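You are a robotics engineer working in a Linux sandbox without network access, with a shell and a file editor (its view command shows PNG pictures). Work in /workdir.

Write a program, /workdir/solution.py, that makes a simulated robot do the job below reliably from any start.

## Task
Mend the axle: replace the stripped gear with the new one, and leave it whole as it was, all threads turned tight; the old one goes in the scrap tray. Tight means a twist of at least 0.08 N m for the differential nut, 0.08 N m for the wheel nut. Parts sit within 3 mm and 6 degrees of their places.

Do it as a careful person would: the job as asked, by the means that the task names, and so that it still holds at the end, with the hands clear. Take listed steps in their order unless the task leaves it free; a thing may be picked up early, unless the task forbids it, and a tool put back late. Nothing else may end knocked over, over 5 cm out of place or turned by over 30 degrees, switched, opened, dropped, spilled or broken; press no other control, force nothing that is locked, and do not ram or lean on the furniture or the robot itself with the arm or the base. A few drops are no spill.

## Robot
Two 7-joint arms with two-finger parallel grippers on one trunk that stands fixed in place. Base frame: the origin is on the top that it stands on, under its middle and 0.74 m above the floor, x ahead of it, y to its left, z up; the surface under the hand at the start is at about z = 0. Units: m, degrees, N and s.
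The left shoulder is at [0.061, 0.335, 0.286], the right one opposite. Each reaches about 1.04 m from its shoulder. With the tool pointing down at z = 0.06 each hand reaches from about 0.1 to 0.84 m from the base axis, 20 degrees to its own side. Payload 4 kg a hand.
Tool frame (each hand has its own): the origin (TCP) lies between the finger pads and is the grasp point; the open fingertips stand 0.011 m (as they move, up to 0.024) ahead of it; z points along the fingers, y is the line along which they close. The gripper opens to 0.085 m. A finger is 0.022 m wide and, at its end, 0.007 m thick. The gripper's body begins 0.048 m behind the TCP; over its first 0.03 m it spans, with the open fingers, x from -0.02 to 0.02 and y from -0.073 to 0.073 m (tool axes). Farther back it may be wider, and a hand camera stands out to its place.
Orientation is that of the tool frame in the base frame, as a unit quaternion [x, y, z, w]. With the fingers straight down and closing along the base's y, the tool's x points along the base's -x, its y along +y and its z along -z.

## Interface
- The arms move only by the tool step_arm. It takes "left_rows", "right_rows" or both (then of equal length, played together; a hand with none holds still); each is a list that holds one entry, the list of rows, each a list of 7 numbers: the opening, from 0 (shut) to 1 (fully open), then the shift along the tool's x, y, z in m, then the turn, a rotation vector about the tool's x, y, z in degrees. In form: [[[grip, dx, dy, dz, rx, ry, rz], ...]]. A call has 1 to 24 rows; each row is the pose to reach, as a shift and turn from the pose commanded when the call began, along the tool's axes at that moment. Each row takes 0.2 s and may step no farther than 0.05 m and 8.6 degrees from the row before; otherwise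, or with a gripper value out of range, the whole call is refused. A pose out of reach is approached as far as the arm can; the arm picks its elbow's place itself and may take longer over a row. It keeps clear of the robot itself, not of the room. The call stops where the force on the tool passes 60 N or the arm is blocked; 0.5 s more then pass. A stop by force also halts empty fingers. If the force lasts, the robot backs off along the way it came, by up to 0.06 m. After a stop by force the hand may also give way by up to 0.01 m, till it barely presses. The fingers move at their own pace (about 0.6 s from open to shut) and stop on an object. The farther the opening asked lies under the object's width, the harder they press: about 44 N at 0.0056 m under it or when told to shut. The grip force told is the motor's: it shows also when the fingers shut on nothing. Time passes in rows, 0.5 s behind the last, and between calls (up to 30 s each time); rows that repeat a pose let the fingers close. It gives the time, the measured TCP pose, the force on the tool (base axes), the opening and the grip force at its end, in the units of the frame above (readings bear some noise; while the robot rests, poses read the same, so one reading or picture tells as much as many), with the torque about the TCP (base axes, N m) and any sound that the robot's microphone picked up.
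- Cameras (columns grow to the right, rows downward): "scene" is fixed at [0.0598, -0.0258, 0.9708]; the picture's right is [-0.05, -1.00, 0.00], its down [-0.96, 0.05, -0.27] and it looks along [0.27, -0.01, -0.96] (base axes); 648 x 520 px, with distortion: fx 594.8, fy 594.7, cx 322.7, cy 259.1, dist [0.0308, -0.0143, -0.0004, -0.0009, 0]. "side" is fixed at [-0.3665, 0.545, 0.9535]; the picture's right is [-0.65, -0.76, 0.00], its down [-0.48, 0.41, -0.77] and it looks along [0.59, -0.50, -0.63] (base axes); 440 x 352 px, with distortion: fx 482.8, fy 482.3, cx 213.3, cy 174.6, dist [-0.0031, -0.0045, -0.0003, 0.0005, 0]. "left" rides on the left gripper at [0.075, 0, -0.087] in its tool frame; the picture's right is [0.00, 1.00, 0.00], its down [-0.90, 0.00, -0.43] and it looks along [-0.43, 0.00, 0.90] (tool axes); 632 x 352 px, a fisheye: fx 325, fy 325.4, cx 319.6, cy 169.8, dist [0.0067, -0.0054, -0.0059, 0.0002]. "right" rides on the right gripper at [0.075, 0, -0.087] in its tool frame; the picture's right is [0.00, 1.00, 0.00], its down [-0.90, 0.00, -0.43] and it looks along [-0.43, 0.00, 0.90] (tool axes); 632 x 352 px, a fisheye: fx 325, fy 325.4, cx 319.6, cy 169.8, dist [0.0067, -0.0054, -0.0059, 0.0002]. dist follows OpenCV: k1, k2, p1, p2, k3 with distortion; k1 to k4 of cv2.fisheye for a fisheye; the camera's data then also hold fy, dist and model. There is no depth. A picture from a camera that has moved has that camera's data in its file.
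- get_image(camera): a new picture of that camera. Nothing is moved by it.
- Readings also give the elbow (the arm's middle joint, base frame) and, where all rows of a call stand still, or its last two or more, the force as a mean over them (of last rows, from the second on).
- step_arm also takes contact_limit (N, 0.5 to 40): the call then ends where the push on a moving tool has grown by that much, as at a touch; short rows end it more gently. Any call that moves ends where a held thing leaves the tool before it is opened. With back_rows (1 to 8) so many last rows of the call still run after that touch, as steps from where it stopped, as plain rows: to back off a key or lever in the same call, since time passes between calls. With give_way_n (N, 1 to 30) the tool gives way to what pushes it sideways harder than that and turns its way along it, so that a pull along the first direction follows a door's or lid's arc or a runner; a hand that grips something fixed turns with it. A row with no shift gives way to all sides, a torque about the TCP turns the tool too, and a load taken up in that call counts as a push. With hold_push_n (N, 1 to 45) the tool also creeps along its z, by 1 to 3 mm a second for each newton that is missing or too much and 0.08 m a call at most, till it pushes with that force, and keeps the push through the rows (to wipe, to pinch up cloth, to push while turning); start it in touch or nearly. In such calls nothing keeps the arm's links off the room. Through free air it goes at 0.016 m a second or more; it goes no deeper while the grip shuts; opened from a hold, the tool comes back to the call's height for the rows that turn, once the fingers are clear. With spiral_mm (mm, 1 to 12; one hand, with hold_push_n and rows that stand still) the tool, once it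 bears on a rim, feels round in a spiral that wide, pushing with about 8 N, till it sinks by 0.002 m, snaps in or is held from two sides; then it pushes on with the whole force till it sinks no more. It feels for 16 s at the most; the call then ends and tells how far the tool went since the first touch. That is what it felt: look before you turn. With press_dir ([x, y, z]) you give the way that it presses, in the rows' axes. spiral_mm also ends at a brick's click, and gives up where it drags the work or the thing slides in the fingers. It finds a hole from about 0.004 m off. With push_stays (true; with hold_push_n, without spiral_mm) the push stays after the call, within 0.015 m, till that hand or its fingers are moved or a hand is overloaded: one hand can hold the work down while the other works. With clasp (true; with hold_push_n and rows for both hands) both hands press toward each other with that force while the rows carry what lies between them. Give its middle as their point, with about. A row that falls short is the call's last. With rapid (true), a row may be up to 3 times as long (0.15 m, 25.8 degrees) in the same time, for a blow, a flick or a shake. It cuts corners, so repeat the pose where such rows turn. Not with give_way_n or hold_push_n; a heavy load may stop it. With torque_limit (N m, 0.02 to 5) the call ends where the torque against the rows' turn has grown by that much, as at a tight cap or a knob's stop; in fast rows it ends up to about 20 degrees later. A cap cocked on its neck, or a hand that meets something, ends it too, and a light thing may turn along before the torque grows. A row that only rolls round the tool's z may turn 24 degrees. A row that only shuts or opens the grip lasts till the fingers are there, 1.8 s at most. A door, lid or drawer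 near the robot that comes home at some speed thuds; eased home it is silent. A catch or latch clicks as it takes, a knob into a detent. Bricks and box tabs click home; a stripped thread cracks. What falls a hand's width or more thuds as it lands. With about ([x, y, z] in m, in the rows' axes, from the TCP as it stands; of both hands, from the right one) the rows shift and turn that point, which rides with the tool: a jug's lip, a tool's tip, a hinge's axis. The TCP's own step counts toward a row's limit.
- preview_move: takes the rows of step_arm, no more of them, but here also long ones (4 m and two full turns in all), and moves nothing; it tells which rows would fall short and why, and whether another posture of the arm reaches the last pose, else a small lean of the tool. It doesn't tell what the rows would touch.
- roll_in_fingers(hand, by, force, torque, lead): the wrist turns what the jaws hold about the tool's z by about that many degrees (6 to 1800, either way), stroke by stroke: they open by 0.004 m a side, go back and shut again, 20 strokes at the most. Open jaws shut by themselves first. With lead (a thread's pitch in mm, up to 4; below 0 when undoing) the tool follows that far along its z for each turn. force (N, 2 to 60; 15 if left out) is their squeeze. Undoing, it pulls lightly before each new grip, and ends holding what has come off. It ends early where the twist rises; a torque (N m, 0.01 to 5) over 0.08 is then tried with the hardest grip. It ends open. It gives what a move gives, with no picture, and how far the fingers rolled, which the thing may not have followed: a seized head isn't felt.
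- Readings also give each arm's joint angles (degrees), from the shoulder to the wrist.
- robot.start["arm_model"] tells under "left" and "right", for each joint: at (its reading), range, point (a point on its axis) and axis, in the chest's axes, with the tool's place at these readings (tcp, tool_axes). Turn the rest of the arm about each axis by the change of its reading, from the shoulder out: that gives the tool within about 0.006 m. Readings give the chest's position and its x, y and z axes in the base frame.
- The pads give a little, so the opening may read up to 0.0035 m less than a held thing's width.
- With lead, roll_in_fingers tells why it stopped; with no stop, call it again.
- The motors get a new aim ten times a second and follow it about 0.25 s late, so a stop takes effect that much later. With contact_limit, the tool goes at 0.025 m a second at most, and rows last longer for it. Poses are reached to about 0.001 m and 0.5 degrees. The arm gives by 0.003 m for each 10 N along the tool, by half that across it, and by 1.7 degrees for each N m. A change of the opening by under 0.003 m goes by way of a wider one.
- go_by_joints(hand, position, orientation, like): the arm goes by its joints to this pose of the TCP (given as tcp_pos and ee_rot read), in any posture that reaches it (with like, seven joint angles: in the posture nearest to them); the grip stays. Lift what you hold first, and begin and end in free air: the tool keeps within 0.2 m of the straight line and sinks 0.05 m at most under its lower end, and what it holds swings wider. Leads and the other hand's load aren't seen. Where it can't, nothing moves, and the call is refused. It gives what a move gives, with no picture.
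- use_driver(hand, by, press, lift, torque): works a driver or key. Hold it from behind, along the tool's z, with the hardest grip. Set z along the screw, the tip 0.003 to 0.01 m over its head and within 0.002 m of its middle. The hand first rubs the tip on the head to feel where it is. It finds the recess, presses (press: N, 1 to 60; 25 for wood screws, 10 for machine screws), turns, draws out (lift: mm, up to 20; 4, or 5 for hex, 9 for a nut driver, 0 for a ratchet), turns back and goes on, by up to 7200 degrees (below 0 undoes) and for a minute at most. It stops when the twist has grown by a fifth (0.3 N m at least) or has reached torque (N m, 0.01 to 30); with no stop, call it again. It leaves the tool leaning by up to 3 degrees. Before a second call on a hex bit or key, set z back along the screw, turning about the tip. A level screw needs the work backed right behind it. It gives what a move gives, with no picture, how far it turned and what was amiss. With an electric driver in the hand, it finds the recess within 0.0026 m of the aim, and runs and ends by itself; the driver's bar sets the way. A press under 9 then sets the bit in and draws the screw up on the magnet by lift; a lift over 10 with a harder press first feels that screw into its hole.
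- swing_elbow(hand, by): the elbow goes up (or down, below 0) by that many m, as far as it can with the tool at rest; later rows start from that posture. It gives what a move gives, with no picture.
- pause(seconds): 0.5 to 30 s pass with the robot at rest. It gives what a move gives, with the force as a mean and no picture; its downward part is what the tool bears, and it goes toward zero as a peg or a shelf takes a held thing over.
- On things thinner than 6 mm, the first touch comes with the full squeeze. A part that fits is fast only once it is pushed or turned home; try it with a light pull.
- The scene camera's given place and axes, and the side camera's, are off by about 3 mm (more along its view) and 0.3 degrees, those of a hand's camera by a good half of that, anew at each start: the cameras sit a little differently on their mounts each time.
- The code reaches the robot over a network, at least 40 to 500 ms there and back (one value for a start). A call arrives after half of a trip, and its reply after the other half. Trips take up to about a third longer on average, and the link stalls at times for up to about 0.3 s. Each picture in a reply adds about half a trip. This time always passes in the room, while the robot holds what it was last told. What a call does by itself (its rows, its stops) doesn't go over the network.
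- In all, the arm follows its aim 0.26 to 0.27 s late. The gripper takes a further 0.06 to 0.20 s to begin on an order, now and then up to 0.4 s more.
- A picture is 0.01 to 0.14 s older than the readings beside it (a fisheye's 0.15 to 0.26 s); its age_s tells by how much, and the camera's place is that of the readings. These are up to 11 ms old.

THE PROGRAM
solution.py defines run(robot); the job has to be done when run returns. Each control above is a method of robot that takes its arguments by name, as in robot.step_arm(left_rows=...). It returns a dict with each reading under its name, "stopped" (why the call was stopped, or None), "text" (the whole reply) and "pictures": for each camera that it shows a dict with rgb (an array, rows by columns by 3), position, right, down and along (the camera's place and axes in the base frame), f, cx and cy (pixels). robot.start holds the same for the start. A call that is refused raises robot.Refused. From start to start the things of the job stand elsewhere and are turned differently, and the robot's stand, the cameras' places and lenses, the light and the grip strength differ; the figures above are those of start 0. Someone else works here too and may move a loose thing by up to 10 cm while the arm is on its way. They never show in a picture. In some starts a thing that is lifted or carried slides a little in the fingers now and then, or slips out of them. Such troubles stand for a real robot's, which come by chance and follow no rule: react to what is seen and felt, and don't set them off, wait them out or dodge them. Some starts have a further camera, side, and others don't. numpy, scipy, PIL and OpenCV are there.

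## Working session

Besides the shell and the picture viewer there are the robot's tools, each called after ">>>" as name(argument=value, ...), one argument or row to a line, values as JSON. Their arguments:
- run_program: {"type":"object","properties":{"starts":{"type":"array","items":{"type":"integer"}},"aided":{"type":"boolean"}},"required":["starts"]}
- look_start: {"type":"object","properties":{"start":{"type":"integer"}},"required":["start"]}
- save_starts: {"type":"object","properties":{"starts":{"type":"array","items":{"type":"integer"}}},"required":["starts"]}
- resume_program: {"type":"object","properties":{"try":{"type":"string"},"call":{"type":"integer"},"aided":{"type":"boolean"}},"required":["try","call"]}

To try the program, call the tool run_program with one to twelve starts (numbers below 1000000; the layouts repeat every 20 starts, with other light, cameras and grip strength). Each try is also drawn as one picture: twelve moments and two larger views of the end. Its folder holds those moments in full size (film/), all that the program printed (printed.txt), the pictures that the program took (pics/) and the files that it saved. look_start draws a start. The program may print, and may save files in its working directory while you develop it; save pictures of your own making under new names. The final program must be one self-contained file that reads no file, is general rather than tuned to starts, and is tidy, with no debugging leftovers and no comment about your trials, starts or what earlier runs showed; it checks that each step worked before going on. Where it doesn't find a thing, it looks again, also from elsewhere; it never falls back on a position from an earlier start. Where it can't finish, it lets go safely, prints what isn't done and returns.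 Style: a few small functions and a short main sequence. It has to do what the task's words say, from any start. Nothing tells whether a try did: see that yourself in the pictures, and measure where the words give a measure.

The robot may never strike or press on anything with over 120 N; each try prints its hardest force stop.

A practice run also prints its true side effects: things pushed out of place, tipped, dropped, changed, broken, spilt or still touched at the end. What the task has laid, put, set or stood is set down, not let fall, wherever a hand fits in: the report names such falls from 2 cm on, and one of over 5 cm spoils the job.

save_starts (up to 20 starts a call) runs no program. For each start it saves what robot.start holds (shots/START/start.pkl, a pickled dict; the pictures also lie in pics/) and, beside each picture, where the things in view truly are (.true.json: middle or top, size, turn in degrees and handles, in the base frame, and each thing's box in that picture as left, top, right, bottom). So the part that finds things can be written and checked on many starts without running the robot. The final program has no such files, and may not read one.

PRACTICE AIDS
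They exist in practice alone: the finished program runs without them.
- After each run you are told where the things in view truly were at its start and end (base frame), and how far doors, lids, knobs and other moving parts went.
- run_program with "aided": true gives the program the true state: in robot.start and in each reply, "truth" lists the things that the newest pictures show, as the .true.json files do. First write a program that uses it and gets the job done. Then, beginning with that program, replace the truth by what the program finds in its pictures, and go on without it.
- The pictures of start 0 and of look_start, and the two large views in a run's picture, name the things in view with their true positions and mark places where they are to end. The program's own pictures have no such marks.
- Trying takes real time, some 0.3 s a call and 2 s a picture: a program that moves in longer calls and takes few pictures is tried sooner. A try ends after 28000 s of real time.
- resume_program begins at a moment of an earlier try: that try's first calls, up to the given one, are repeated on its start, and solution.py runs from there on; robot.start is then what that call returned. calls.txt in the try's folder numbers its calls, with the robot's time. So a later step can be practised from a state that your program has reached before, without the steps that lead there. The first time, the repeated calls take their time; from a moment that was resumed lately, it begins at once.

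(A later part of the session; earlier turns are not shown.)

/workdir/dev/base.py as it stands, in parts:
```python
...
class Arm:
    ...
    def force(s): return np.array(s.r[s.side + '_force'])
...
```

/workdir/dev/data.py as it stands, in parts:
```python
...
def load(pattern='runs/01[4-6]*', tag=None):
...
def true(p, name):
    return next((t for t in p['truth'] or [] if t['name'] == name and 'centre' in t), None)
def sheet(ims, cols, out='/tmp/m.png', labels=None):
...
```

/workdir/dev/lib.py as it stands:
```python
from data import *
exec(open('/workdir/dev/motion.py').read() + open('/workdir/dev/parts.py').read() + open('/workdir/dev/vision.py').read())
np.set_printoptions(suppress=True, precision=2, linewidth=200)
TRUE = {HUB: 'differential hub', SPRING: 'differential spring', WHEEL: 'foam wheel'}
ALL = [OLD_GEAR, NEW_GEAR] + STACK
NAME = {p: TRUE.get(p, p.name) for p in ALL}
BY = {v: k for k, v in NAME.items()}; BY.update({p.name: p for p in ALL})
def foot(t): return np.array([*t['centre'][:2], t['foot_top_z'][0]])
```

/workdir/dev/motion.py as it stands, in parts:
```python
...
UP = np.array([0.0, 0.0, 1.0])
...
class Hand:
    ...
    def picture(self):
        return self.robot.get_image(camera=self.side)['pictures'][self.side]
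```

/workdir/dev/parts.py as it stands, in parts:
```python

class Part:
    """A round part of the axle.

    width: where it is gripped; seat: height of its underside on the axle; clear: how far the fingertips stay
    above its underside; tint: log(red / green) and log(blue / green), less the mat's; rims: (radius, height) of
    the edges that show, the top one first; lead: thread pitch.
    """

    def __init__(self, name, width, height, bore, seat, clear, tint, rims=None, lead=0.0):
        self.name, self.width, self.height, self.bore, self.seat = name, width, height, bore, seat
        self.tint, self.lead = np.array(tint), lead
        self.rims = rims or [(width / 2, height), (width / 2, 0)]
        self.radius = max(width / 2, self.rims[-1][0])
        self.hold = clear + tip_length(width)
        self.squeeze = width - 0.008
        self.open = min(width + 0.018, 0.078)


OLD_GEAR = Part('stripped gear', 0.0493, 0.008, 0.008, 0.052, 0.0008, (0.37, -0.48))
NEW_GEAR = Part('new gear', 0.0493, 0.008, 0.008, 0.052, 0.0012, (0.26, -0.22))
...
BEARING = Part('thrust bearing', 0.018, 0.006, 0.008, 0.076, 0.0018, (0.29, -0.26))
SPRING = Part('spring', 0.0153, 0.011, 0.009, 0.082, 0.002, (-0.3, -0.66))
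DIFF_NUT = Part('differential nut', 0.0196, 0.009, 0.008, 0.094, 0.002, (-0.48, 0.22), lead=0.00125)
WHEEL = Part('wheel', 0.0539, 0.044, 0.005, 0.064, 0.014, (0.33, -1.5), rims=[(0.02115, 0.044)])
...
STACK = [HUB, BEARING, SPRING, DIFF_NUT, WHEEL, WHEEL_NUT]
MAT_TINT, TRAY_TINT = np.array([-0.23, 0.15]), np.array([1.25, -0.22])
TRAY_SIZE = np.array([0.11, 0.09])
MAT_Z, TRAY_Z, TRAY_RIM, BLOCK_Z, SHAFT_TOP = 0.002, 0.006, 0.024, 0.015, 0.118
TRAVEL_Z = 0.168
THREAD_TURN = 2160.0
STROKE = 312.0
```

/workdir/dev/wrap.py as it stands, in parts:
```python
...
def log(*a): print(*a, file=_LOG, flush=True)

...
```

```bash
cd /workdir/dev; cat > vision.py <<'E'


# ---------------------------------------------------------------- seeing

class View:
    """A picture of a hand's camera, which sits off its given place by mount (in its own axes)."""

    def __init__(self, picture, mount):
        self.lens = picture
        self.axes = np.array([picture[key] for key in ('right', 'down', 'along')])
        self.eye = picture['position'] + mount @ self.axes
        rgb = cv2.GaussianBlur(picture['rgb'].astype(np.float32), (0, 0), 0.8)
        self.slopes = [cv2.Sobel(np.log(rgb + 14), -1, *order, ksize=1) / 2 for order in ((1, 0), (0, 1))]
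        tint = np.log((rgb[..., ::2] + 6) / (rgb[..., 1:2] + 6))
        mat = tint[np.linalg.norm(tint - MAT_TINT, axis=-1) < 0.2]
        self.tint = (tint - (np.median(mat, axis=0) if len(mat) > 5000 else MAT_TINT)).astype(np.float32)

    def project(self, points):
        lens = self.lens
        x, y, z = np.moveaxis((points - self.eye) @ self.axes.T, -1, 0)
        across = np.hypot(x, y) + 1e-12
        angle = np.arctan2(across, z)
        scale = angle * np.polyval([*lens['dist'][3::-1], 1], angle ** 2) / across
        return np.stack([lens['cx'] + lens['f'] * x * scale, lens['cy'] + lens['fy'] * y * scale], -1)

    def sample(self, image, points):
        return cv2.remap(image, self.project(points).astype(np.float32), None, cv2.INTER_LINEAR)

    def likeness(self, points, tint):
        """From 0 to 1: how near the colour at a table of points is to this tint."""
        return np.exp(-4 * np.sum((self.sample(self.tint, points) - tint) ** 2, -1) / (tint @ tint))

    def sharpness(self, points, tangents):
        """The contrast across an outline; each row of points is one placing of it."""
        middle = points[len(points) // 2]
        along = self.project(middle + tangents * 0.001) - self.project(middle)
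        along /= np.linalg.norm(along, axis=-1, keepdims=True) + 1e-9
        slope = self.sample(self.slopes[0], points) * along[:, 1:] - self.sample(self.slopes[1], points) * along[:, :1]
        return np.sqrt(np.linalg.norm(slope, axis=-1))

    def ray(self, point):
        """The step toward the camera, from this point, that rises by 1 m."""
        return (self.eye - point) / (self.eye[2] - point[2])


def grid(x_range, y_range, z, pitch):
    return np.stack(np.meshgrid(np.arange(*x_range, pitch), np.arange(*y_range, pitch), [z]), -1)[:, :, 0]


def ring(count):
    angles = np.linspace(0, 2 * np.pi, count, endpoint=False)
    return np.stack([np.cos(angles), np.sin(angles), 0 * angles], 1)


def outline(view, part, place):
    """Points and tangents of the part's edges that the camera sees; those of the bore come last."""
    points, tangents = [], []
    for radius, height, count in [(*rim, 48) for rim in part.rims] + [(part.bore / 2, part.height, BORE_POINTS)]:
        outward = ring(count)
        rim = place + outward * radius + UP * height
        shown = (np.sum((view.eye - rim) * outward, 1) > 0) | (height > 0)
        points.append(rim[shown])
        tangents.append(np.cross(UP, outward[shown]))
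    return np.concatenate(points), np.concatenate(tangents)


def fit(view, part, place, ways):
    """Shift the part by up to once each of these ways to where it matches: the place, its edges' and its colour's match."""
    points, tangents = outline(view, part, place)
    steps = np.stack(np.meshgrid(*[np.linspace(-1, 1, 13)] * len(ways)), -1).reshape(-1, len(ways)) @ np.array(ways)
    best = np.zeros(3)
    for scale in (1, 1 / 5, 1 / 25):
        shifts = best + steps * scale
        sharpness = view.sharpness(points + shifts[:, None], tangents)
        best, edges = shifts[sharpness.mean(1).argmax()], sharpness[sharpness.mean(1).argmax()]
    radius = part.rims[0][0]
    face = place + best + UP * part.height + ring(48)[None] * max(0.78 * radius, radius - 0.0035)
    edge = min(np.percentile(edges[:-BORE_POINTS], 25), np.median(edges[-BORE_POINTS:]))
    return place + best, edge, view.likeness(face, part.tint).mean()


def confirm(view, part, place, ways):
    """Where exactly the part is, if it is about where it is thought to be."""
    place, edge, colour = fit(view, part, place, ways)
    return place if edge > 0.17 and edge * colour > 0.1 else None


def coloured_rings(view, part, level, area):
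    """Places on this level where a ring of the part's size and colour shows, clear of the fingers."""
    pitch, radius = 0.0015, part.rims[0][0]
    places = grid(*area, level, pitch)
    reach = np.arange(-int(1.6 * radius / pitch), int(1.6 * radius / pitch) + 1) * pitch
    far = np.hypot(*np.meshgrid(reach, reach))
    inside, around = (far > part.bore / 2) & (far < radius), far > 1.25 * radius
    match = cv2.filter2D(view.likeness(places + UP * part.height, part.tint), -1, inside / inside.sum() - around / around.sum())
    peaks = (match == cv2.dilate(match, np.ones((9, 9)))) & (match > 0.47)
    return [place for place in places[peaks] if view.project(place + UP * part.height)[1] < FINGER_ROW]


def find_part(view, part, levels, area, axle=None):
    """The best match of the part standing on one of these levels; what shows in line with the axle is left out."""
    matches = []
    for level in levels:
        for place in coloured_rings(view, part, level, area):
            sight = place + view.ray(place) * np.arange(0.02, 0.125, 0.01)[:, None]
            if axle is None or np.linalg.norm(sight[:, :2] - axle, axis=1).min() > 0.027:
                matches.append(fit(view, part, place, FLAT * 0.004))
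    matches = [(edge * colour, place) for place, edge, colour in matches if edge > 0.26 and colour > 0.5]
    return max(matches, key=lambda match: match[0])[1] if matches else None


def find_on_shaft(view, part, axle):
    span = (SHAFT_TOP + 0.006 - part.seat) / 2
    place = confirm(view, part, np.array([*axle, part.seat - 0.004 + span]), [UP * span])
    if place is not None and place[2] < part.seat + 0.003:
        place[2] = part.seat
    return place


def find_tray(view, area):
    """The middle of the red tray and the yaw of its long side, if all of its outline shows."""
    pitch = 0.002
    places = grid(*area, TRAY_RIM - 0.004, pitch)
    red = (view.likeness(places, TRAY_TINT) > 0.2).astype(np.uint8)
    for contour in cv2.findContours(red, cv2.RETR_EXTERNAL, cv2.CHAIN_APPROX_SIMPLE)[0]:
        middle, size, yaw = cv2.minAreaRect(contour)
        spare = np.sort(size)[::-1] * pitch - TRAY_SIZE
        if -0.002 < spare.min() and spare.max() < 0.015 and cv2.contourArea(contour) > 0.75 * np.prod(size):
            return places[0, 0, :2] + np.array(middle) * pitch, yaw + 90 * (size[1] > size[0])
    return None


def is_bare(view, spot, radius):
    """Whether nothing but the mat shows round this spot."""
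    points = spot + np.array([ring(24) * r for r in np.linspace(0.003, radius, 8)])
    return np.mean(np.linalg.norm(view.sample(view.tint, points), axis=-1) > 0.25) < 0.06
E
cat >> parts.py <<'E'
FLAT = np.eye(3)[:2]
BORE_POINTS = 24
FINGER_ROW = 200
E
cat > t11.py <<'E'
from lib import *
cal = pickle.load(open('/tmp/cal.pkl', 'rb'))
res = {}
for p in load(tag=lambda t: t.split()[0] in ('axle', 'on', 'held', 'tray', 'near', 'set')):
    if p['cam'] != 'left': continue
    m, ax = cal[p['run']]; v = View(p['pic'], m)
    kind = p['tag'].split()[0]; part = OLD_GEAR if kind == 'tray' else BY[p['tag'].split(' ', 1)[1]]
    pos = np.array(p['r']['left_tcp_pos']); rot = Rot.from_quat(p['r']['left_ee_rot'])
    def add(k, r): res.setdefault((k, part.name), []).append((r[1], r[2], r[1] * r[2]))
    if kind in ('axle', 'on') or 'over_shaft' in p['who']:
        span = (SHAFT_TOP + 0.006 - part.seat) / 2
        add('absent' if kind == 'held' else 'shaft', fit(v, part, np.array([*ax[:2], part.seat - 0.004 + span]), [UP * span]))
    if kind in ('held', 'tray'): add('held', fit(v, part, pos - UP * part.hold, [rot.apply([0.006, 0, 0])]))
    if kind in ('near', 'set') and true(p, NAME[part]): add('near', fit(v, part, foot(true(p, NAME[part])) + [0.002, -0.002, 0], FLAT * 0.005))
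    if kind == 'held' and 'park' in p['who']:
        points = np.array([*pos[:2], MAT_Z]) + np.array([ring(24) * r for r in np.linspace(0.003, part.radius + 0.012, 8)])
        add('bare', (0, np.mean(np.linalg.norm(v.sample(v.tint, points), axis=-1) > 0.25), 1))
for k in sorted(res):
    a = np.array(res[k]); print(k, len(a), *(a.max(0) if k[0] in ('absent', 'bare') else a.min(0)).round(2), 'median', np.median(a, 0))
E
python t11.py
```

```text
('absent', 'differential nut') 16 0.27 0.01 0.0 median [0.22 0.   0.  ]
('absent', 'hub') 17 0.13 0.88 0.11 median [0.11 0.26 0.03]
('absent', 'new gear') 9 0.14 0.56 0.07 median [0.13 0.52 0.06]
('absent', 'spring') 16 0.28 0.02 0.01 median [0.21 0.02 0.  ]
('absent', 'thrust bearing') 16 0.21 0.41 0.07 median [0.15 0.38 0.05]
('absent', 'wheel') 14 0.11 0.55 0.05 median [0.1  0.48 0.04]
('absent', 'wheel nut') 14 0.17 0.35 0.06 median [0.14 0.2  0.03]
('bare', 'differential nut') 17 0.0 1.0 0.0 median [0. 1. 0.]
('bare', 'hub') 17 0.0 1.0 0.0 median [0. 1. 0.]
('bare', 'spring') 17 0.0 1.0 0.0 median [0. 1. 0.]
('bare', 'thrust bearing') 17 0.0 1.0 0.0 median [0. 1. 0.]
('bare', 'wheel') 17 0.07 1.0 0.07 median [0.05 1.   0.05]
('bare', 'wheel nut') 17 0.0 1.0 0.0 median [0. 1. 0.]
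('held', 'differential nut') 33 0.28 0.67 0.21 median [0.33 0.81 0.28]
('held', 'hub') 34 0.23 0.82 0.19 median [0.29 0.94 0.27]
('held', 'new gear') 9 0.24 0.8 0.19 median [0.27 0.83 0.22]
('held', 'spring') 33 0.26 0.2 0.05 median [0.37 0.7  0.26]
('held', 'stripped gear') 17 0.2 0.94 0.19 median [0.29 0.97 0.28]
('held', 'thrust bearing') 33 0.19 0.44 0.11 median [0.26 0.65 0.17]
('held', 'wheel') 31 0.36 0.72 0.27 median [0.62 0.86 0.53]
('held', 'wheel nut') 31 0.27 0.86 0.25 median [0.35 0.92 0.32]
('near', 'differential nut') 33 0.39 0.68 0.32 median [0.46 0.86 0.38]
('near', 'hub') 36 0.16 0.44 0.07 median [0.44 0.97 0.43]
('near', 'new gear') 9 0.32 0.83 0.29 median [0.37 0.85 0.31]
('near', 'spring') 34 0.34 0.57 0.22 median [0.39 0.68 0.26]
('near', 'stripped gear') 17 0.41 0.97 0.4 median [0.44 0.99 0.44]
('near', 'thrust bearing') 35 0.29 0.74 0.25 median [0.32 0.9  0.28]
('near', 'wheel') 31 0.7 0.65 0.48 median [0.8  0.78 0.62]
('near', 'wheel nut') 31 0.38 0.85 0.35 median [0.46 0.88 0.41]
('shaft', 'differential nut') 31 0.32 0.65 0.22 median [0.37 0.73 0.27]
('shaft', 'hub') 34 0.32 0.73 0.24 median [0.38 0.76 0.29]
('shaft', 'new gear') 9 0.49 0.89 0.43 median [0.54 0.9  0.49]
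('shaft', 'spring') 33 0.25 0.47 0.12 median [0.29 0.51 0.15]
('shaft', 'stripped gear') 17 0.37 0.95 0.35 median [0.42 0.96 0.4 ]
('shaft', 'thrust bearing') 33 0.25 0.72 0.2 median [0.35 0.84 0.29]
('shaft', 'wheel') 31 0.46 0.64 0.31 median [0.48 0.8  0.4 ]
('shaft', 'wheel nut') 30 0.39 0.8 0.31 median [0.45 0.85 0.39]
```

```bash
cd /workdir/dev; cat > t12.py <<'E'
from lib import *
cal = pickle.load(open('/tmp/cal.pkl', 'rb'))
res = {}; ims = []; lab = []
part = SPRING
for p in load(tag=lambda t: 'spring' in t):
    if p['cam'] != 'left': continue
    m, ax = cal[p['run']]; v = View(p['pic'], m); kind = p['tag'].split()[0]
    pos = np.array(p['r']['left_tcp_pos']); rot = Rot.from_quat(p['r']['left_ee_rot'])
    if kind in ('axle', 'on'): r = fit(v, part, np.array([*ax[:2], part.seat]), [UP * 0.004])
    elif kind == 'held': r = fit(v, part, pos - UP * part.hold, [rot.apply([0.006, 0, 0])])
    elif true(p, NAME[part]): r = fit(v, part, foot(true(p, NAME[part])), FLAT * 0.003)
    t = v.sample(v.tint, r[0] + UP * part.height + ring(48)[None] * 0.006)[0]
    res.setdefault(kind, []).append(np.percentile(t, [25, 50, 75], axis=0).T.ravel())
    if kind == 'held' and r[2] < 0.55 or kind == 'on' and r[2] < 0.5:
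        c = v.project(r[0] + UP * 0.006).astype(int); im = p['pic']['rgb'][c[1]-35:c[1]+35, c[0]-35:c[0]+35]
        ims.append(cv2.resize((255*(im/255.)**0.6).astype(np.uint8), (210, 210), interpolation=cv2.INTER_CUBIC)); lab.append(f"{p['id']} {r[2]:.2f}")
for k, a in res.items(): a = np.array(a); print(k, a.mean(0), 'min', a.min(0), 'max', a.max(0))
sheet(ims[:14], 7, labels=lab)
E
python t12.py
```

```text
axle [-0.48 -0.33  0.12 -0.81 -0.78 -0.45] min [-0.53 -0.43  0.03 -0.84 -0.82 -0.52] max [-0.39 -0.23  0.16 -0.76 -0.74 -0.42]
held [-0.34 -0.23 -0.08 -0.78 -0.72 -0.64] min [-0.51 -0.38 -0.29 -0.89 -0.81 -0.77] max [ 0.05  0.23  0.41 -0.5  -0.25 -0.06]
set [-0.53 -0.5  -0.48 -0.79 -0.76 -0.73] min [-0.58 -0.54 -0.53 -0.82 -0.8  -0.78] max [-0.48 -0.46 -0.41 -0.76 -0.74 -0.66]
far [-0.43 -0.37 -0.33 -0.69 -0.62 -0.59] min [-0.5  -0.47 -0.42 -0.76 -0.71 -0.67] max [-0.33 -0.29 -0.25 -0.63 -0.56 -0.53]
near [-0.48 -0.46 -0.43 -0.78 -0.75 -0.72] min [-0.53 -0.51 -0.49 -0.84 -0.81 -0.76] max [-0.14 -0.1  -0.05 -0.52 -0.49 -0.45]
on [-0.46 -0.31  0.13 -0.8  -0.76 -0.43] min [-0.53 -0.43  0.09 -0.85 -0.79 -0.47] max [-0.38 -0.08  0.18 -0.77 -0.66 -0.37]
```

View /tmp/m.png

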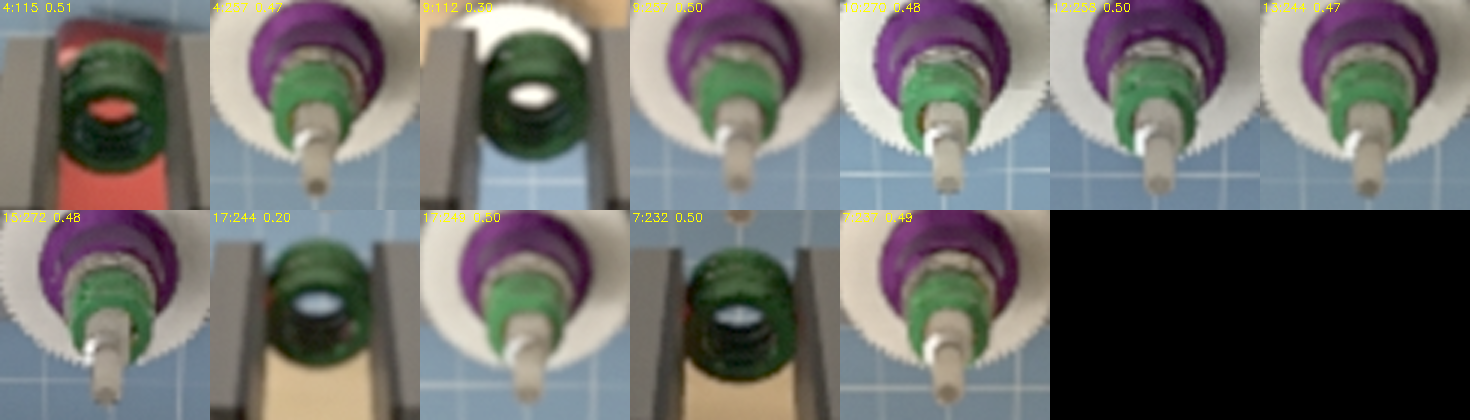

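```bash
cd /workdir/dev; sed -i 's/(-0.3, -0.66)/(-0.4, -0.73)/' parts.py
cat > motion.py <<'E'
"""Mend the axle: take it apart, scrap the stripped gear, fit the new one and build it up again.

Everything is found with the hand cameras. Heights are those of the base frame, in metres; angles are in degrees.
"""
import cv2
import numpy as np
from scipy.spatial.transform import Rotation as Rot

UP = np.array([0.0, 0.0, 1.0])
STILL = np.zeros(3)
FULL_GAP = 0.085
SHOULDER = {'left': np.array([0.061, 0.335]), 'right': np.array([0.061, -0.335])}


class Dropped(Exception):
    """The held part has left the fingers."""


class Stuck(Exception):
    """A step could not be done."""


def wrap(angle):
    return (angle + 180.0) % 360.0 - 180.0


def down(yaw=180.0, pitch=0.0):
    """Fingers down. At yaw 180 the camera is on the far side; pitch swings the fingers toward the camera's side."""
    return Rot.from_euler('ZY', [yaw, 180.0 + pitch], degrees=True)


def yaw_of(rot):
    closing = rot.apply([0, 1, 0])
    return np.degrees(np.arctan2(-closing[0], closing[1]))


def turned(xy, angle):
    """Points in the plane, turned about the origin."""
    cos, sin = np.cos(np.radians(angle)), np.sin(np.radians(angle))
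    return np.asarray(xy) @ np.array([[cos, sin], [-sin, cos]])


def apart(a, b):
    return np.linalg.norm(np.subtract(a[:2], b[:2]))


def tip_length(gap):
    """How far the fingertips stand ahead of the TCP at this opening."""
    return float(np.interp(gap, [0.02, 0.04, 0.05, 0.06, 0.073, 0.085], [0.0244, 0.0226, 0.0210, 0.0188, 0.0152, 0.011]))


# ---------------------------------------------------------------- one arm

class Hand:
    """One arm: keeps track of the pose last commanded and turns goals into rows."""

    def __init__(self, robot, side):
        self.robot, self.side = robot, side
        self.load, self.offset = None, STILL
        self.mount, self.axle = STILL, None
        self.read(robot.start)
        self.aim_gap = self.gap
        self.sync()

    def read(self, reply):
        self.stopped = reply['stopped']
        self.pos = np.array(reply[self.side + '_tcp_pos'])
        self.rot = Rot.from_quat(reply[self.side + '_ee_rot'])
        self.force = np.array(reply[self.side + '_force'])
        self.twist = reply[self.side + '_moment'][2]
        self.gap = reply[self.side + '_finger_gap']
        self.joints = reply[self.side + '_joint angles']

    def sync(self):
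        self.aim_pos, self.aim_rot = self.pos, self.rot

    def play(self, rows, **limits):
        """Run rows of (gap, shift, turn), given in tool axes from the commanded pose."""
        listed = [[float(np.clip(gap / FULL_GAP, 0, 1)), *map(float, shift), *map(float, turn)] for gap, shift, turn in rows]
        self.read(self.robot.step_arm(**{self.side + '_rows': [listed]}, **limits))
        self.aim_gap, shift, turn = rows[-1]
        start, way = self.aim_pos, self.aim_rot.apply(shift)
        self.aim_pos, self.aim_rot = start + way, self.aim_rot * Rot.from_rotvec(turn, degrees=True)
        error = np.linalg.norm(self.pos - self.aim_pos)
        if self.stopped and "row's line" in self.stopped and np.linalg.norm(turn) < 3:
            self.aim_pos = start + way * ((self.pos - start) @ way) / max(way @ way, 1e-12)
        elif self.stopped or error > 0.012:
            self.sync()
        elif 'hold_push_n' in limits:
            self.aim_pos[2] = self.pos[2] - 0.0003 * self.force[2]
        elif np.linalg.norm(self.force) < 2.0:
            gain = 0.3 if error < 0.003 else 0.7
            self.aim_pos = self.aim_pos + gain * (self.pos - self.aim_pos)
            self.aim_rot = Rot.from_rotvec(gain * (self.rot * self.aim_rot.inv()).as_rotvec()) * self.aim_rot
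        if self.load and (self.gap < self.load.width - 0.005 or 'left the tool' in (self.stopped or '')):
            self.load = None
            raise Dropped()

    def free_yaw(self, pos):
        """The yaw at which the last joint is in the middle of its range."""
        dx, dy = pos[:2] - SHOULDER[self.side]
        return np.degrees(np.arctan2(dy, dx)) + 180.0

    def winding(self):
        """How far the tool is turned from free_yaw, counted through the last joint."""
        joint = self.joints[6] * (-1 if self.side == 'left' else 1)
        return joint + wrap(yaw_of(self.aim_rot) - self.free_yaw(self.aim_pos) - joint)

    def go(self, pos, rot=None, gap=None, step=0.04, **limits):
        """Move in a straight line; a large change of yaw is rolled first, the way that the wrist allows."""
        pos = np.asarray(pos, float)
        rot = self.aim_rot if rot is None else rot
        gap = self.aim_gap if gap is None else gap
        roll = wrap(yaw_of(rot) - self.free_yaw(pos)) + self.free_yaw(pos) - self.free_yaw(self.aim_pos) - self.winding()
        if abs(roll) > 50:
            self.play(roll_rows(-roll, self.aim_gap))
        for _ in range(4):
            shift = self.aim_rot.inv().apply(pos - self.aim_pos)
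            turn = (self.aim_rot.inv() * rot).as_rotvec(degrees=True)
            steps = int(max(1, np.ceil(np.linalg.norm(shift) / step), np.ceil(np.linalg.norm(turn) / 8)))
            count = min(24, steps + (np.linalg.norm(shift) > 0.02 and not limits))
            shares = np.minimum(np.arange(1, count + 1) / steps, 1)
            self.play([(gap, shift * share, turn * share) for share in shares], **limits)
            if (limits and self.stopped) or (steps <= 24 and np.linalg.norm(self.pos - pos) < 0.012):
                return
            if self.stopped:
                break
        raise Stuck(f'the {self.side} hand did not get to {np.round(pos, 3)}')

    def rise(self, z, **options):
        self.go([*self.aim_pos[:2], z], **options)

    def reach(self, pos, within=0.0008, **options):
        """Go to a pose in free air and correct till the readings are close to it."""
        for _ in range(5):
            self.go(pos, **options)
            if np.all(np.abs(self.pos - pos) < within):
                return

    def set_gap(self, gap):
        self.play([(gap, STILL, STILL)])

    def repose(self, pos, rot):
        """Go by the joints into the plain posture, with the elbow straight up."""
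        sign = -1 if self.side == 'left' else 1
        free = self.free_yaw(np.asarray(pos))
        like = np.array([sign * (free - 180), 10, 0, 90, 0, 80, sign * wrap(yaw_of(rot) - free)])
        self.read(self.robot.go_by_joints(hand=self.side, position=np.asarray(pos).tolist(),
                                          orientation=rot.as_quat().tolist(), like=like.tolist()))
        self.sync()
        if np.linalg.norm(self.pos - pos) > 0.02:
            raise Stuck(f'the {self.side} hand did not get to {np.round(pos, 3)}')

    def look(self):
        return View(self.robot.get_image(camera=self.side)['pictures'][self.side], self.mount)


def roll_rows(angle, gap, shift=STILL, start=STILL, pace=24.0):
    count = max(1, int(np.ceil(abs(angle) / pace)))
    return [(gap, start + shift * k / count, UP * angle * k / count) for k in range(1, count + 1)]
E
cat > job.py <<'E'


# ---------------------------------------------------------------- the bench

REST = {'left': [0.42, 0.36, 0.6], 'right': [0.42, -0.335, 0.6]}
LOOKOUTS = np.array([[0.10, 0], [0.01, 0], [0.11, -0.16], [0.11, 0.16], [0.02, -0.16], [0.02, 0.12]])


class Bench:
    """The two hands and what is known about the things on the mat."""

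    def __init__(self, robot):
        self.hands = {side: Hand(robot, side) for side in REST}
        self.hand = self.hands['right']
        self.tray = self.block = None
        self.places, self.clutter = {}, []

    @property
    def axle(self):
        return self.hand.axle

    @property
    def area(self):
        """The ranges of x and y that the mat round the axle takes, with a margin."""
        return self.axle[:, None] + [[-0.16, 0.23], [-0.38, 0.32]]

    def use(self, side):
        """Bring this hand over the mat; the other one gets out of its way."""
        if side != self.hand.side:
            self.hand.rise(max(self.hand.aim_pos[2], 0.24))
            self.hand.repose(REST[self.hand.side], down(180, 30))
            self.hand = self.hands[side]
            self.hand.repose([*(self.axle + [0.06, 0]), 0.26], down())
        return self.hand

    def hand_for(self, xy):
        return self.use('left' if reaches('left', xy) else 'right')

    def find(self, view, part):
        """Where the part's underside is, on the shaft or off it, or None."""
        levels = {NEW_GEAR: [BLOCK_Z, MAT_Z], OLD_GEAR: [TRAY_Z, MAT_Z]}.get(part, [MAT_Z])
        place = find_on_shaft(view, part, self.axle) if apart(self.hand.pos, self.axle) < 0.02 else None
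        return find_part(view, part, levels, self.area, self.axle) if place is None else place

    def obstacles(self, but):
        """Upright cylinders (x, y, radius, top) that stand for the stand, the leaflet, the tray and the loose parts."""
        (x, y), (middle, yaw) = self.axle, self.tray
        rim = ring(24)[:, :2] / np.abs(ring(24)[:, :2]).max(1, keepdims=True) * TRAY_SIZE / 2
        things = [(x, y, 0.028, 0.125), (x, y, 0.036, 0.05), (x, y, 0.055, 0.008), (0, 0, 0.06, 0.3)]
        things += [(x + 0.21 + z / 2, y + dy, 0.01, z) for z in (0.02, 0.06, 0.1, 0.14) for dy in np.arange(-0.26, 0.3, 0.02)]
        things += [(*point, 0.005, TRAY_RIM) for point in middle + turned(rim, yaw)]
        things += [(*spot[:2], 0.02, 0.03) for spot in self.clutter] + [(*self.block, 0.04, 0.01)]
        things += [(*at[:2], part.radius, at[2] + part.height) for part, at in self.places.items() if part is not but]
        return np.array(things)


def reaches(side, xy):
    return apart(xy, SHOULDER[side]) > 0.262


def clearance(things, part, place, yaw):
    """The room between these things and the open gripper, its camera included, when it stands round the part."""
    x, y = turned(things[:, :2] - place[:2], -yaw).T
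    height = things[:, 3] - place[2] - part.hold
    half_width = np.minimum(part.open / 2 + 0.008 + 0.55 * (height + 0.024), 0.075)
    back, front = np.interp(height, [0.035, 0.05, 0.06], [0.011, 0.02, 0.04]), np.interp(height, [0.035, 0.05, 0.06], [0.011, 0.02, 0.1])
    beyond = np.maximum([np.abs(y) - half_width, np.maximum(x - back, -x - front)], 0)
    return np.min((np.hypot(*beyond) - things[:, 2])[height > -tip_length(part.width) - 0.002])


def best_yaw(bench, part, place):
    """The yaw nearest to the usual one that leaves the gripper room, else the one with the most room."""
    things, free = bench.obstacles(part), bench.hand.free_yaw(place)
    yaws = [yaw for yaw in 180 + np.arange(-165, 181, 15) if abs(wrap(yaw - free)) < 150]
    return max(yaws, key=lambda yaw: (min(clearance(things, part, place, yaw), 0.012), -abs(yaw - 180)))


def free_spot(bench, part):
    """The place on the mat behind the axle that is nearest to it and has room for the part and the fingers."""
    things = bench.obstacles(part)
    spots = grid((0.09, 0.17), (-0.26, 0.27), MAT_Z, 0.005).reshape(-1, 3)
    spots = spots[np.argsort(np.hypot(spots[:, 0] * 1.5, spots[:, 1]))] + [*bench.axle, 0]
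    for room in (0.028, 0.016):
        for spot in spots:
            gaps = np.linalg.norm(things[:, :2] - spot[:2], axis=1) - things[:, 2] - part.radius
            in_reach = all(reaches(side, spot + [-0.005, 0, 0]) for side in ('left', bench.hand.side))
            if in_reach and gaps[things[:, 3] > 0.008].min() > room * (1 + part.radius / 0.06) - 0.005 and gaps.min() > 0.01:
                return spot
    raise Stuck(f'there is no free place for the {part.name}')


def travel(hand, xy, yaw=180.0, gap=None, z=TRAVEL_Z):
    """Up to a height that clears the axle, then across."""
    if hand.pos[2] < TRAVEL_Z - 0.012:
        hand.rise(TRAVEL_Z)
    hand.go([*xy[:2], z], down(yaw), gap)


def search(bench, what, finder, z=0.27):
    """Look from one place after another till the finder sees the thing."""
    for spot in bench.axle + LOOKOUTS:
        hand = bench.hand if reaches(bench.hand.side, spot) else bench.hand_for(spot)
        travel(hand, spot, gap=FULL_GAP, z=z)
        found = finder(hand.look())
        if found is not None:
            return found
    raise Stuck(f'the {what} is nowhere to be seen')


def calibrate(hand):
    """Look at the wheel from opposite sides: their mean is the axle, what is left over is the camera's offset."""
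    views, seen = [], []
    for winding in (90, -90):
        place = np.array([*hand.axle, WHEEL.seat])
        hand.reach(place + UP * 0.1, rot=down(hand.free_yaw(place) + winding), gap=WHEEL.open, within=0.005)
        views.append(hand.look())
        place = confirm(views[-1], WHEEL, place, FLAT * 0.012)
        if place is None:
            raise Stuck('the wheel is not where it showed before')
        seen.append(fit(views[-1], WHEEL, place, [*FLAT * 0.001, views[-1].ray(place + UP * WHEEL.height) * 0.008])[0])
    hand.axle = np.mean(seen, 0)[:2]
    hand.mount = np.mean([view.axes @ ([*hand.axle, WHEEL.seat] - place) for view, place in zip(views, seen)], 0)


def survey(bench):
    """Find the axle with both hands' cameras, then the tray and the new gear."""
    left, right = bench.hands['left'], bench.hands['right']
    left.repose(REST['left'], down(180, 30))
    right.axle = np.array([0.19, 0.0])
    right.repose([0.29, 0.0, 0.33], down())
    right.axle = search(bench, 'axle', lambda view: find_part(view, WHEEL, [WHEEL.seat], ((0.05, 0.42), (-0.3, 0.3))), 0.33)[:2]
    calibrate(right)
    left.axle = right.axle
    calibrate(bench.use('left'))
    bench.places = {part: np.array([*bench.axle, part.seat]) for part in [OLD_GEAR] + STACK}
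    bench.tray = search(bench, 'tray', lambda view: find_tray(view, bench.area))
    bench.places[NEW_GEAR] = search(bench, NEW_GEAR.name, lambda view: bench.find(view, NEW_GEAR))
    bench.block = bench.places[NEW_GEAR][:2]


# ---------------------------------------------------------------- taking hold

def grip(hand, part, place):
    """From above the part, go down round it and close; whether it is in the fingers."""
    goal = place + UP * part.hold
    hand.reach(place + UP * (part.height + 0.004 + tip_length(part.open)), gap=part.open)
    hand.go(goal, step=0.005, contact_limit=8)
    if hand.stopped:
        if hand.pos[2] > goal[2] + 0.009:
            return False
        goal[2] = hand.pos[2] + 0.003
    hand.reach(goal)
    hand.set_gap(part.squeeze)
    if abs(hand.gap - part.width) > 0.003:
        hand.set_gap(part.open)
        return False
    hand.load, hand.offset = part, hand.rot.inv().apply(place - hand.pos) * [1, 0, 0]
    return True


def let_go(hand, part):
    hand.load = None
    hand.set_gap(part.open)


def lift_off(hand):
    """Draw the held part up and off the shaft, unless it holds fast."""
    hand.rise(hand.aim_pos[2] + 0.004, step=0.002, contact_limit=12)
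    if hand.stopped:
        return False
    hand.rise(TRAVEL_Z, step=0.012)
    return True


def regrip(hand, nut, z, winding):
    """Open, centre on the nut, whose underside is at z, and roll to this winding of the wrist."""
    shift = hand.aim_rot.inv().apply([*hand.axle, z + nut.hold] - hand.aim_pos)
    rows = [(hand.aim_gap, shift * UP, STILL), (nut.open, shift * UP, STILL), (nut.open, shift, STILL)]
    rows += roll_rows(hand.winding() - winding, nut.open, start=shift)
    hand.load = None
    hand.play(rows + rows[-1:])


def turn(hand, nut, angle, squeeze, pull=0.0, pace=24.0, **limits):
    """Close on the nut and roll it along its thread, then pull if asked; returns the angle that the hand went."""
    before = hand.winding()
    rows = [(squeeze, STILL, STILL)] + roll_rows(angle, squeeze, UP * nut.lead * angle / 360, pace=pace)
    if pull:
        rows += [(squeeze, rows[-1][1] - UP * pull, rows[-1][2])] * 3
    hand.play(rows, **limits)
    if abs(hand.gap - nut.width) > 0.004:
        hand.load = None
        raise Dropped()
    return before - hand.winding()


def unscrew(hand, nut, z):
    """Undo the nut stroke by stroke till it follows a light pull."""
    for stroke in range(12):
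        if stroke:
            regrip(hand, nut, min(z + nut.lead * STROKE * stroke / 360, nut.seat + nut.thread + 0.001), -STROKE / 2)
        turn(hand, nut, -STROKE, nut.squeeze, pull=0.003)
        if hand.force[2] > -2.5:
            hand.load, hand.offset = nut, STILL
            if lift_off(hand):
                return True
    return False


def take_off(hand, part, place):
    if not grip(hand, part, place):
        return False
    if unscrew(hand, part, place[2]) if part.lead else lift_off(hand):
        return True
    let_go(hand, part)
    return False


def pick_up(bench, part, place):
    """Look again from close by, since a loose part may have been moved, and take it."""
    hand = bench.hand
    travel(hand, place, best_yaw(bench, part, place), part.open)
    hand.go(place + UP * (part.height + 0.05), step=0.03)
    place = confirm(hand.look(), part, place, FLAT * 0.005)
    if place is None or not grip(hand, part, place):
        return False
    hand.rise(hand.aim_pos[2] + 0.02, step=0.01)
    return True


def fetch(bench, part):
    """Find the part, first where it was last, and take it from there; whether it is in the fingers."""
    place = bench.places[part]
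    hand = bench.hand_for(place)
    on_axle = apart(place, bench.axle) < 0.02
    yaw = hand.free_yaw(place) - STROKE / 2 if on_axle and part.lead else 180.0
    travel(hand, bench.axle if on_axle else place, yaw, part.open)
    seen = bench.find(hand.look(), part)
    if seen is None and not on_axle:
        travel(hand, bench.axle)
        seen = bench.find(hand.look(), part)
    if seen is None:
        seen = search(bench, part.name, lambda view: bench.find(view, part))
    bench.places[part] = seen
    if apart(seen, place) > 0.02 or bench.hand_for(seen) is not hand:
        return False
    return take_off(hand, part, seen) if apart(seen, bench.axle) < 0.005 else pick_up(bench, part, seen)


# ---------------------------------------------------------------- putting down

def set_down(bench, part, place):
    """Lower the held part till it bears, let go and see that it stands there."""
    hand = bench.hand
    goal = place + UP * part.hold
    hand.go(goal + UP * 0.018, step=0.03)
    for depth in (0.004, 0.010, 0.016):
        hand.go(goal - UP * depth, step=0.002, contact_limit=3)
        if hand.stopped:
            break
    else:
        raise Stuck(f'the {part.name} met nothing to stand on')
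    let_go(hand, part)
    hand.go(place + UP * (part.height + 0.06), step=0.03)
    seen = confirm(hand.look(), part, place, FLAT * 0.012)
    bench.places[part] = place if seen is None else seen
    return seen is not None


def park(bench, part):
    """Stand the held part on a bare place of the mat."""
    for _ in range(6):
        spot = free_spot(bench, part)
        travel(bench.hand, spot, best_yaw(bench, part, spot))
        if is_bare(bench.hand.look(), spot, min(part.radius + 0.012, 0.03)):
            return set_down(bench, part, spot)
        bench.clutter.append(spot)
    raise Stuck(f'there is no bare place for the {part.name}')


def scrap(bench, part):
    """Lay the held gear in the middle of the tray."""
    for _ in range(4):
        middle, yaw = bench.tray
        travel(bench.hand, middle, 90 + yaw % 180)
        tray = find_tray(bench.hand.look(), bench.area)
        if tray is None:
            park(bench, part)
            bench.tray = search(bench, 'tray', lambda view: find_tray(view, bench.area))
            return False
        bench.tray = tray
        if apart(tray[0], middle) < 0.005 and abs(wrap(2 * (tray[1] - yaw))) < 20:
            if not set_down(bench, part, np.array([*tray[0], TRAY_Z])):
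                return False
            travel(bench.hand, tray[0], 90 + yaw % 180)
            bench.tray = find_tray(bench.hand.look(), bench.area) or tray
            return apart(bench.tray[0], bench.places[part]) < 0.025
    return False


# ---------------------------------------------------------------- building up

def over_shaft(hand, part, yaw):
    """Bring the held part's bore right over the shaft; False if the part has slid in the fingers."""
    travel(hand, hand.axle, yaw)
    expected = hand.pos + hand.rot.apply(hand.offset) - UP * part.hold
    slide = fit(hand.look(), part, expected, [hand.rot.apply([0.008, 0, 0])])[0] - expected
    if np.linalg.norm(slide) > 0.002 + 0.001 * part.retries:
        part.retries += 1
        return False
    offset = (hand.rot.apply(hand.offset) + slide / 2) * [1, 1, 0]
    hand.reach(np.array([*hand.axle, SHAFT_TOP + 0.006 + part.hold]) - offset, within=0.0006)
    return True


def slide_down(hand, z):
    """Lower the held part along the shaft till its underside bears at z; feel for the hole where it catches."""
    z += hand.load.hold
    for _ in range(5):
        hand.go([*hand.pos[:2], z - 0.004], step=0.003, contact_limit=4)
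        if hand.pos[2] < z + 0.003:
            return True
        hand.play([(hand.aim_gap, STILL, STILL)] * 2, hold_push_n=8, spiral_mm=3)
        if hand.pos[2] < z + 0.003:
            return True
    return False


def tighten(hand, nut):
    """With the hardest grip, turn till the twist is well over what is asked, then lean on the nut some more."""
    regrip(hand, nut, nut.seat, 70)
    turn(hand, nut, 60, nut.squeeze, pace=3, torque_limit=0.13)
    if not hand.stopped:
        return False
    twists = []
    while len(twists) < 3 or (len(twists) < 12 and np.mean(twists[-3:]) < 0.15):
        hand.play([(nut.squeeze, STILL, UP * (1 if twists and twists[-1] > 0.18 else 4))] * 3)
        twists.append(hand.twist)
    return True


def screw_down(hand, nut):
    """Start the held nut on its thread and turn it tight; whether it went all the way."""
    z, soft = nut.seat + nut.thread, nut.width - 0.004
    done = turn(hand, nut, STROKE, nut.squeeze, hold_push_n=3)
    hand.rise(hand.aim_pos[2] + 0.004, step=0.002)
    if hand.force[2] > -2.5:
        return False
    for _ in range(14):
        regrip(hand, nut, max(nut.seat, z - nut.lead * done / 360), STROKE / 2)
        loose = THREAD_TURN - 70 - done
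        if loose > 24:
            done += turn(hand, nut, min(loose, STROKE), soft, torque_limit=0.08)
        else:
            done += turn(hand, nut, 130, soft, pace=6, torque_limit=0.06)
        if hand.stopped and tighten(hand, nut):
            return done > THREAD_TURN - 400
    return False


def put_on(bench, part):
    """Put the held part on the shaft, a nut screwed tight, and see that it sits in its place."""
    hand = bench.hand
    if not over_shaft(hand, part, hand.free_yaw(bench.axle) + STROKE / 2 if part.lead else 180.0):
        return False
    bench.places[part] = np.array([*bench.axle, part.seat])
    placed = slide_down(hand, part.seat + part.thread) and (not part.lead or screw_down(hand, part))
    if not placed and hand.load and lift_off(hand):
        return False
    let_go(hand, part)
    hand.go([*bench.axle, TRAVEL_Z], step=0.02)
    place = find_on_shaft(hand.look(), part, bench.axle)
    return placed and place is not None and place[2] == part.seat


# ---------------------------------------------------------------- the job

def bring(bench, part, deliver):
    """Fetch the part and deliver it; after a miss, a slide or a slip, begin again from wherever it is then."""
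    for _ in range(10):
        try:
            if fetch(bench, part) and deliver(bench, part):
                return
            if bench.hand.load:
                park(bench, part)
        except Dropped:
            bench.places[part] = bench.hand.pos * [1, 1, 0]
            bench.hand.play([(part.open, STILL, STILL)] * 6)
    raise Stuck(f'too many tries with the {part.name}')


def withdraw(bench):
    """Set down what is still held, open the fingers and lift the hand clear."""
    hand = bench.hand
    for step in (lambda: hand.load and park(bench, hand.load), lambda: hand.load or hand.set_gap(max(hand.aim_gap, hand.gap + 0.015)),
                 lambda: hand.rise(max(hand.aim_pos[2], 0.26))):
        try:
            step()
        except (Stuck, Dropped, hand.robot.Refused) as trouble:
            print('While withdrawing:', repr(trouble))


def run(robot):
    steps = [(part, park) for part in reversed(STACK)] + [(OLD_GEAR, scrap)] + [(part, put_on) for part in [NEW_GEAR] + STACK]
    bench = Bench(robot)
    try:
        survey(bench)
        while steps:
            bring(bench, *steps[0])
            steps.pop(0)
        print('The axle is mended.')
    except (Stuck, robot.Refused) as trouble:
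        print(f'Stopped: {trouble}. Not done:', ', '.join(f'{deliver.__name__} {part.name}' for part, deliver in steps))
    withdraw(bench)
E
python - <<'E'
s = open('parts.py').read()
s = s.replace("        self.radius =", "        self.thread, self.retries = lead * THREAD_TURN / 360, 0\n        self.radius =")
s = s.replace("THREAD_TURN = 2160.0\n", "").replace("\n\nclass Part:", "\n\n# ---------------------------------------------------------------- the kit\n\nTHREAD_TURN = 2160.0\n\n\nclass Part:")
open('parts.py','w').write(s)
E
cat > t13.py <<'E'
from lib import *
exec(open('job.py').read())
import json
for s in range(20):
    T = {}
    for f in glob.glob(f'/workdir/shots/{s}/**/*.true.json', recursive=True):
        d = json.load(open(f)); d = d if isinstance(d, list) else d.get('things', d)
        for t in d:
            if 'centre' in t: T[t['name']] = t
    if s == 3: T['scrap tray'] = true(next(load('runs/014_start3', 'tray')), 'scrap tray')
    class R: start = pickle.load(open(f'/workdir/shots/{s}/start.pkl', 'rb'))
    R.start.setdefault('stopped', None)
    b = Bench(R); b.hand = b.hands['left']; b.hand.axle = np.array(T['foam wheel']['centre'][:2])
    b.tray = (np.array(T['scrap tray']['centre'][:2]), T['scrap tray']['yaw']); b.block = b.axle + [0.015, 0.165]; b.places[NEW_GEAR] = np.array([*b.block, BLOCK_Z])
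    out = []
    for part in reversed(STACK):
        sp = b.places[part] = free_spot(b, part); y = best_yaw(b, part, sp)
        out.append((*((sp[:2] - b.axle) * 1e3).round().astype(int).tolist(), int(y), round(clearance(b.obstacles(part), part, sp, y) * 1e3)))
    y = best_yaw(b, NEW_GEAR, b.places[NEW_GEAR])
    print(s, out, y, round(clearance(b.obstacles(NEW_GEAR), NEW_GEAR, b.places[NEW_GEAR], y) * 1e3))
E
python t13.py
```

```text
0 [(90, 0, 180, 22), (90, -75, 180, 20), (90, 50, 225, 15), (90, 95, 120, 18), (90, -140, 120, 18), (140, 25, 105, 13)] 180 62
1 [(90, 5, 165, 8), (90, 80, 180, 20), (100, -100, 90, 5), (130, 25, 165, 6), (90, 145, 120, 11), (100, 180, 240, 15)] 180 42
2 [(90, 0, 180, 22), (90, 75, 180, 20), (90, -50, 135, 15), (90, -95, 240, 18), (90, 140, 120, 13), (140, -25, 255, 13)] 180 44
3 [(90, 0, 180, 22), (90, 75, 180, 20), (90, -50, 135, 15), (90, -95, 240, 18), (130, -25, 180, 19), (145, 10, 90, 14)] 180 44
4 [(90, 0, 180, 22), (90, 75, 180, 20), (90, -50, 135, 15), (90, -95, 120, 18), (90, -140, 135, 13), (140, -25, 255, 13)] 180 44
5 [(90, 0, 180, 22), (90, 75, 180, 20), (90, -50, 135, 15), (90, -95, 120, 18), (90, -140, 135, 13), (140, -25, 255, 13)] 180 44
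6 [(90, 0, 180, 22), (90, 75, 180, 20), (90, -50, 135, 15), (90, -95, 120, 14), (90, -140, 135, 13), (140, -25, 255, 13)] 180 44
7 [(90, 0, 180, 22), (90, -75, 180, 20), (90, 50, 225, 15), (90, 95, 120, 18), (90, -140, 120, 18), (140, 25, 105, 13)] 180 62
8 [(90, 0, 180, 22), (90, 75, 180, 20), (90, -115, 210, 5), (125, -30, 105, 15), (90, 140, 120, 13), (145, 20, 90, 16)] 180 44
9 [(90, 0, 210, 7), (90, 75, 180, 20), (90, -95, 210, 5), (90, 140, 120, 14), (130, 25, 90, 7), (145, -10, 90, 14)] 180 44
10 [(90, 0, 180, 22), (90, 75, 180, 20), (90, -50, 135, 13), (90, 140, 120, 14), (130, -25, 180, 19), (145, 10, 90, 14)] 180 44
11 [(90, 0, 180, 22), (90, -75, 180, 20), (90, 50, 225, 15), (90, 95, 120, 18), (90, 140, 135, 13), (140, 25, 105, 13)] 180 62
12 [(90, 0, 180, 22), (90, -75, 180, 20), (90, 50, 225, 15), (90, 95, 120, 18), (90, 140, 135, 13), (140, 25, 105, 13)] 180 62
13 [(90, 0, 180, 22), (90, 75, 180, 20), (90, -50, 150, 8), (90, -95, 225, 10), (90, 140, 120, 13), (140, -25, 255, 13)] 180 44
14 [(90, 0, 180, 22), (90, 75, 180, 20), (90, -50, 135, 15), (90, 140, 120, 14), (115, -90, 255, 12), (140, -25, 255, 13)] 180 44
15 [(90, 0, 180, 22), (90, 75, 180, 20), (90, -50, 135, 15), (90, -95, 225, 11), (130, -25, 180, 19), (105, 150, 210, 14)] 180 44
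16 [(90, 0, 180, 22), (90, 75, 180, 20), (90, -50, 195, 6), (90, 140, 120, 14), (130, -25, 180, 19), (145, 10, 90, 14)] 180 44
17 [(90, 0, 180, 22), (90, 75, 180, 20), (105, -45, 120, 11), (90, 140, 120, 14), (130, 25, 90, 7), (150, -5, 285, 14)] 180 44
18 [(90, 10, 210, 8), (90, 85, 180, 20), (110, -90, 120, 4), (130, 30, 255, 5), (90, 150, 120, 9), (100, 185, 240, 15)] 180 40
19 [(90, 0, 180, 22), (90, 75, 180, 20), (90, -50, 120, 12), (130, -20, 180, 19), (130, 25, 90, 7), (140, -75, 105, 13)] 180 44
```

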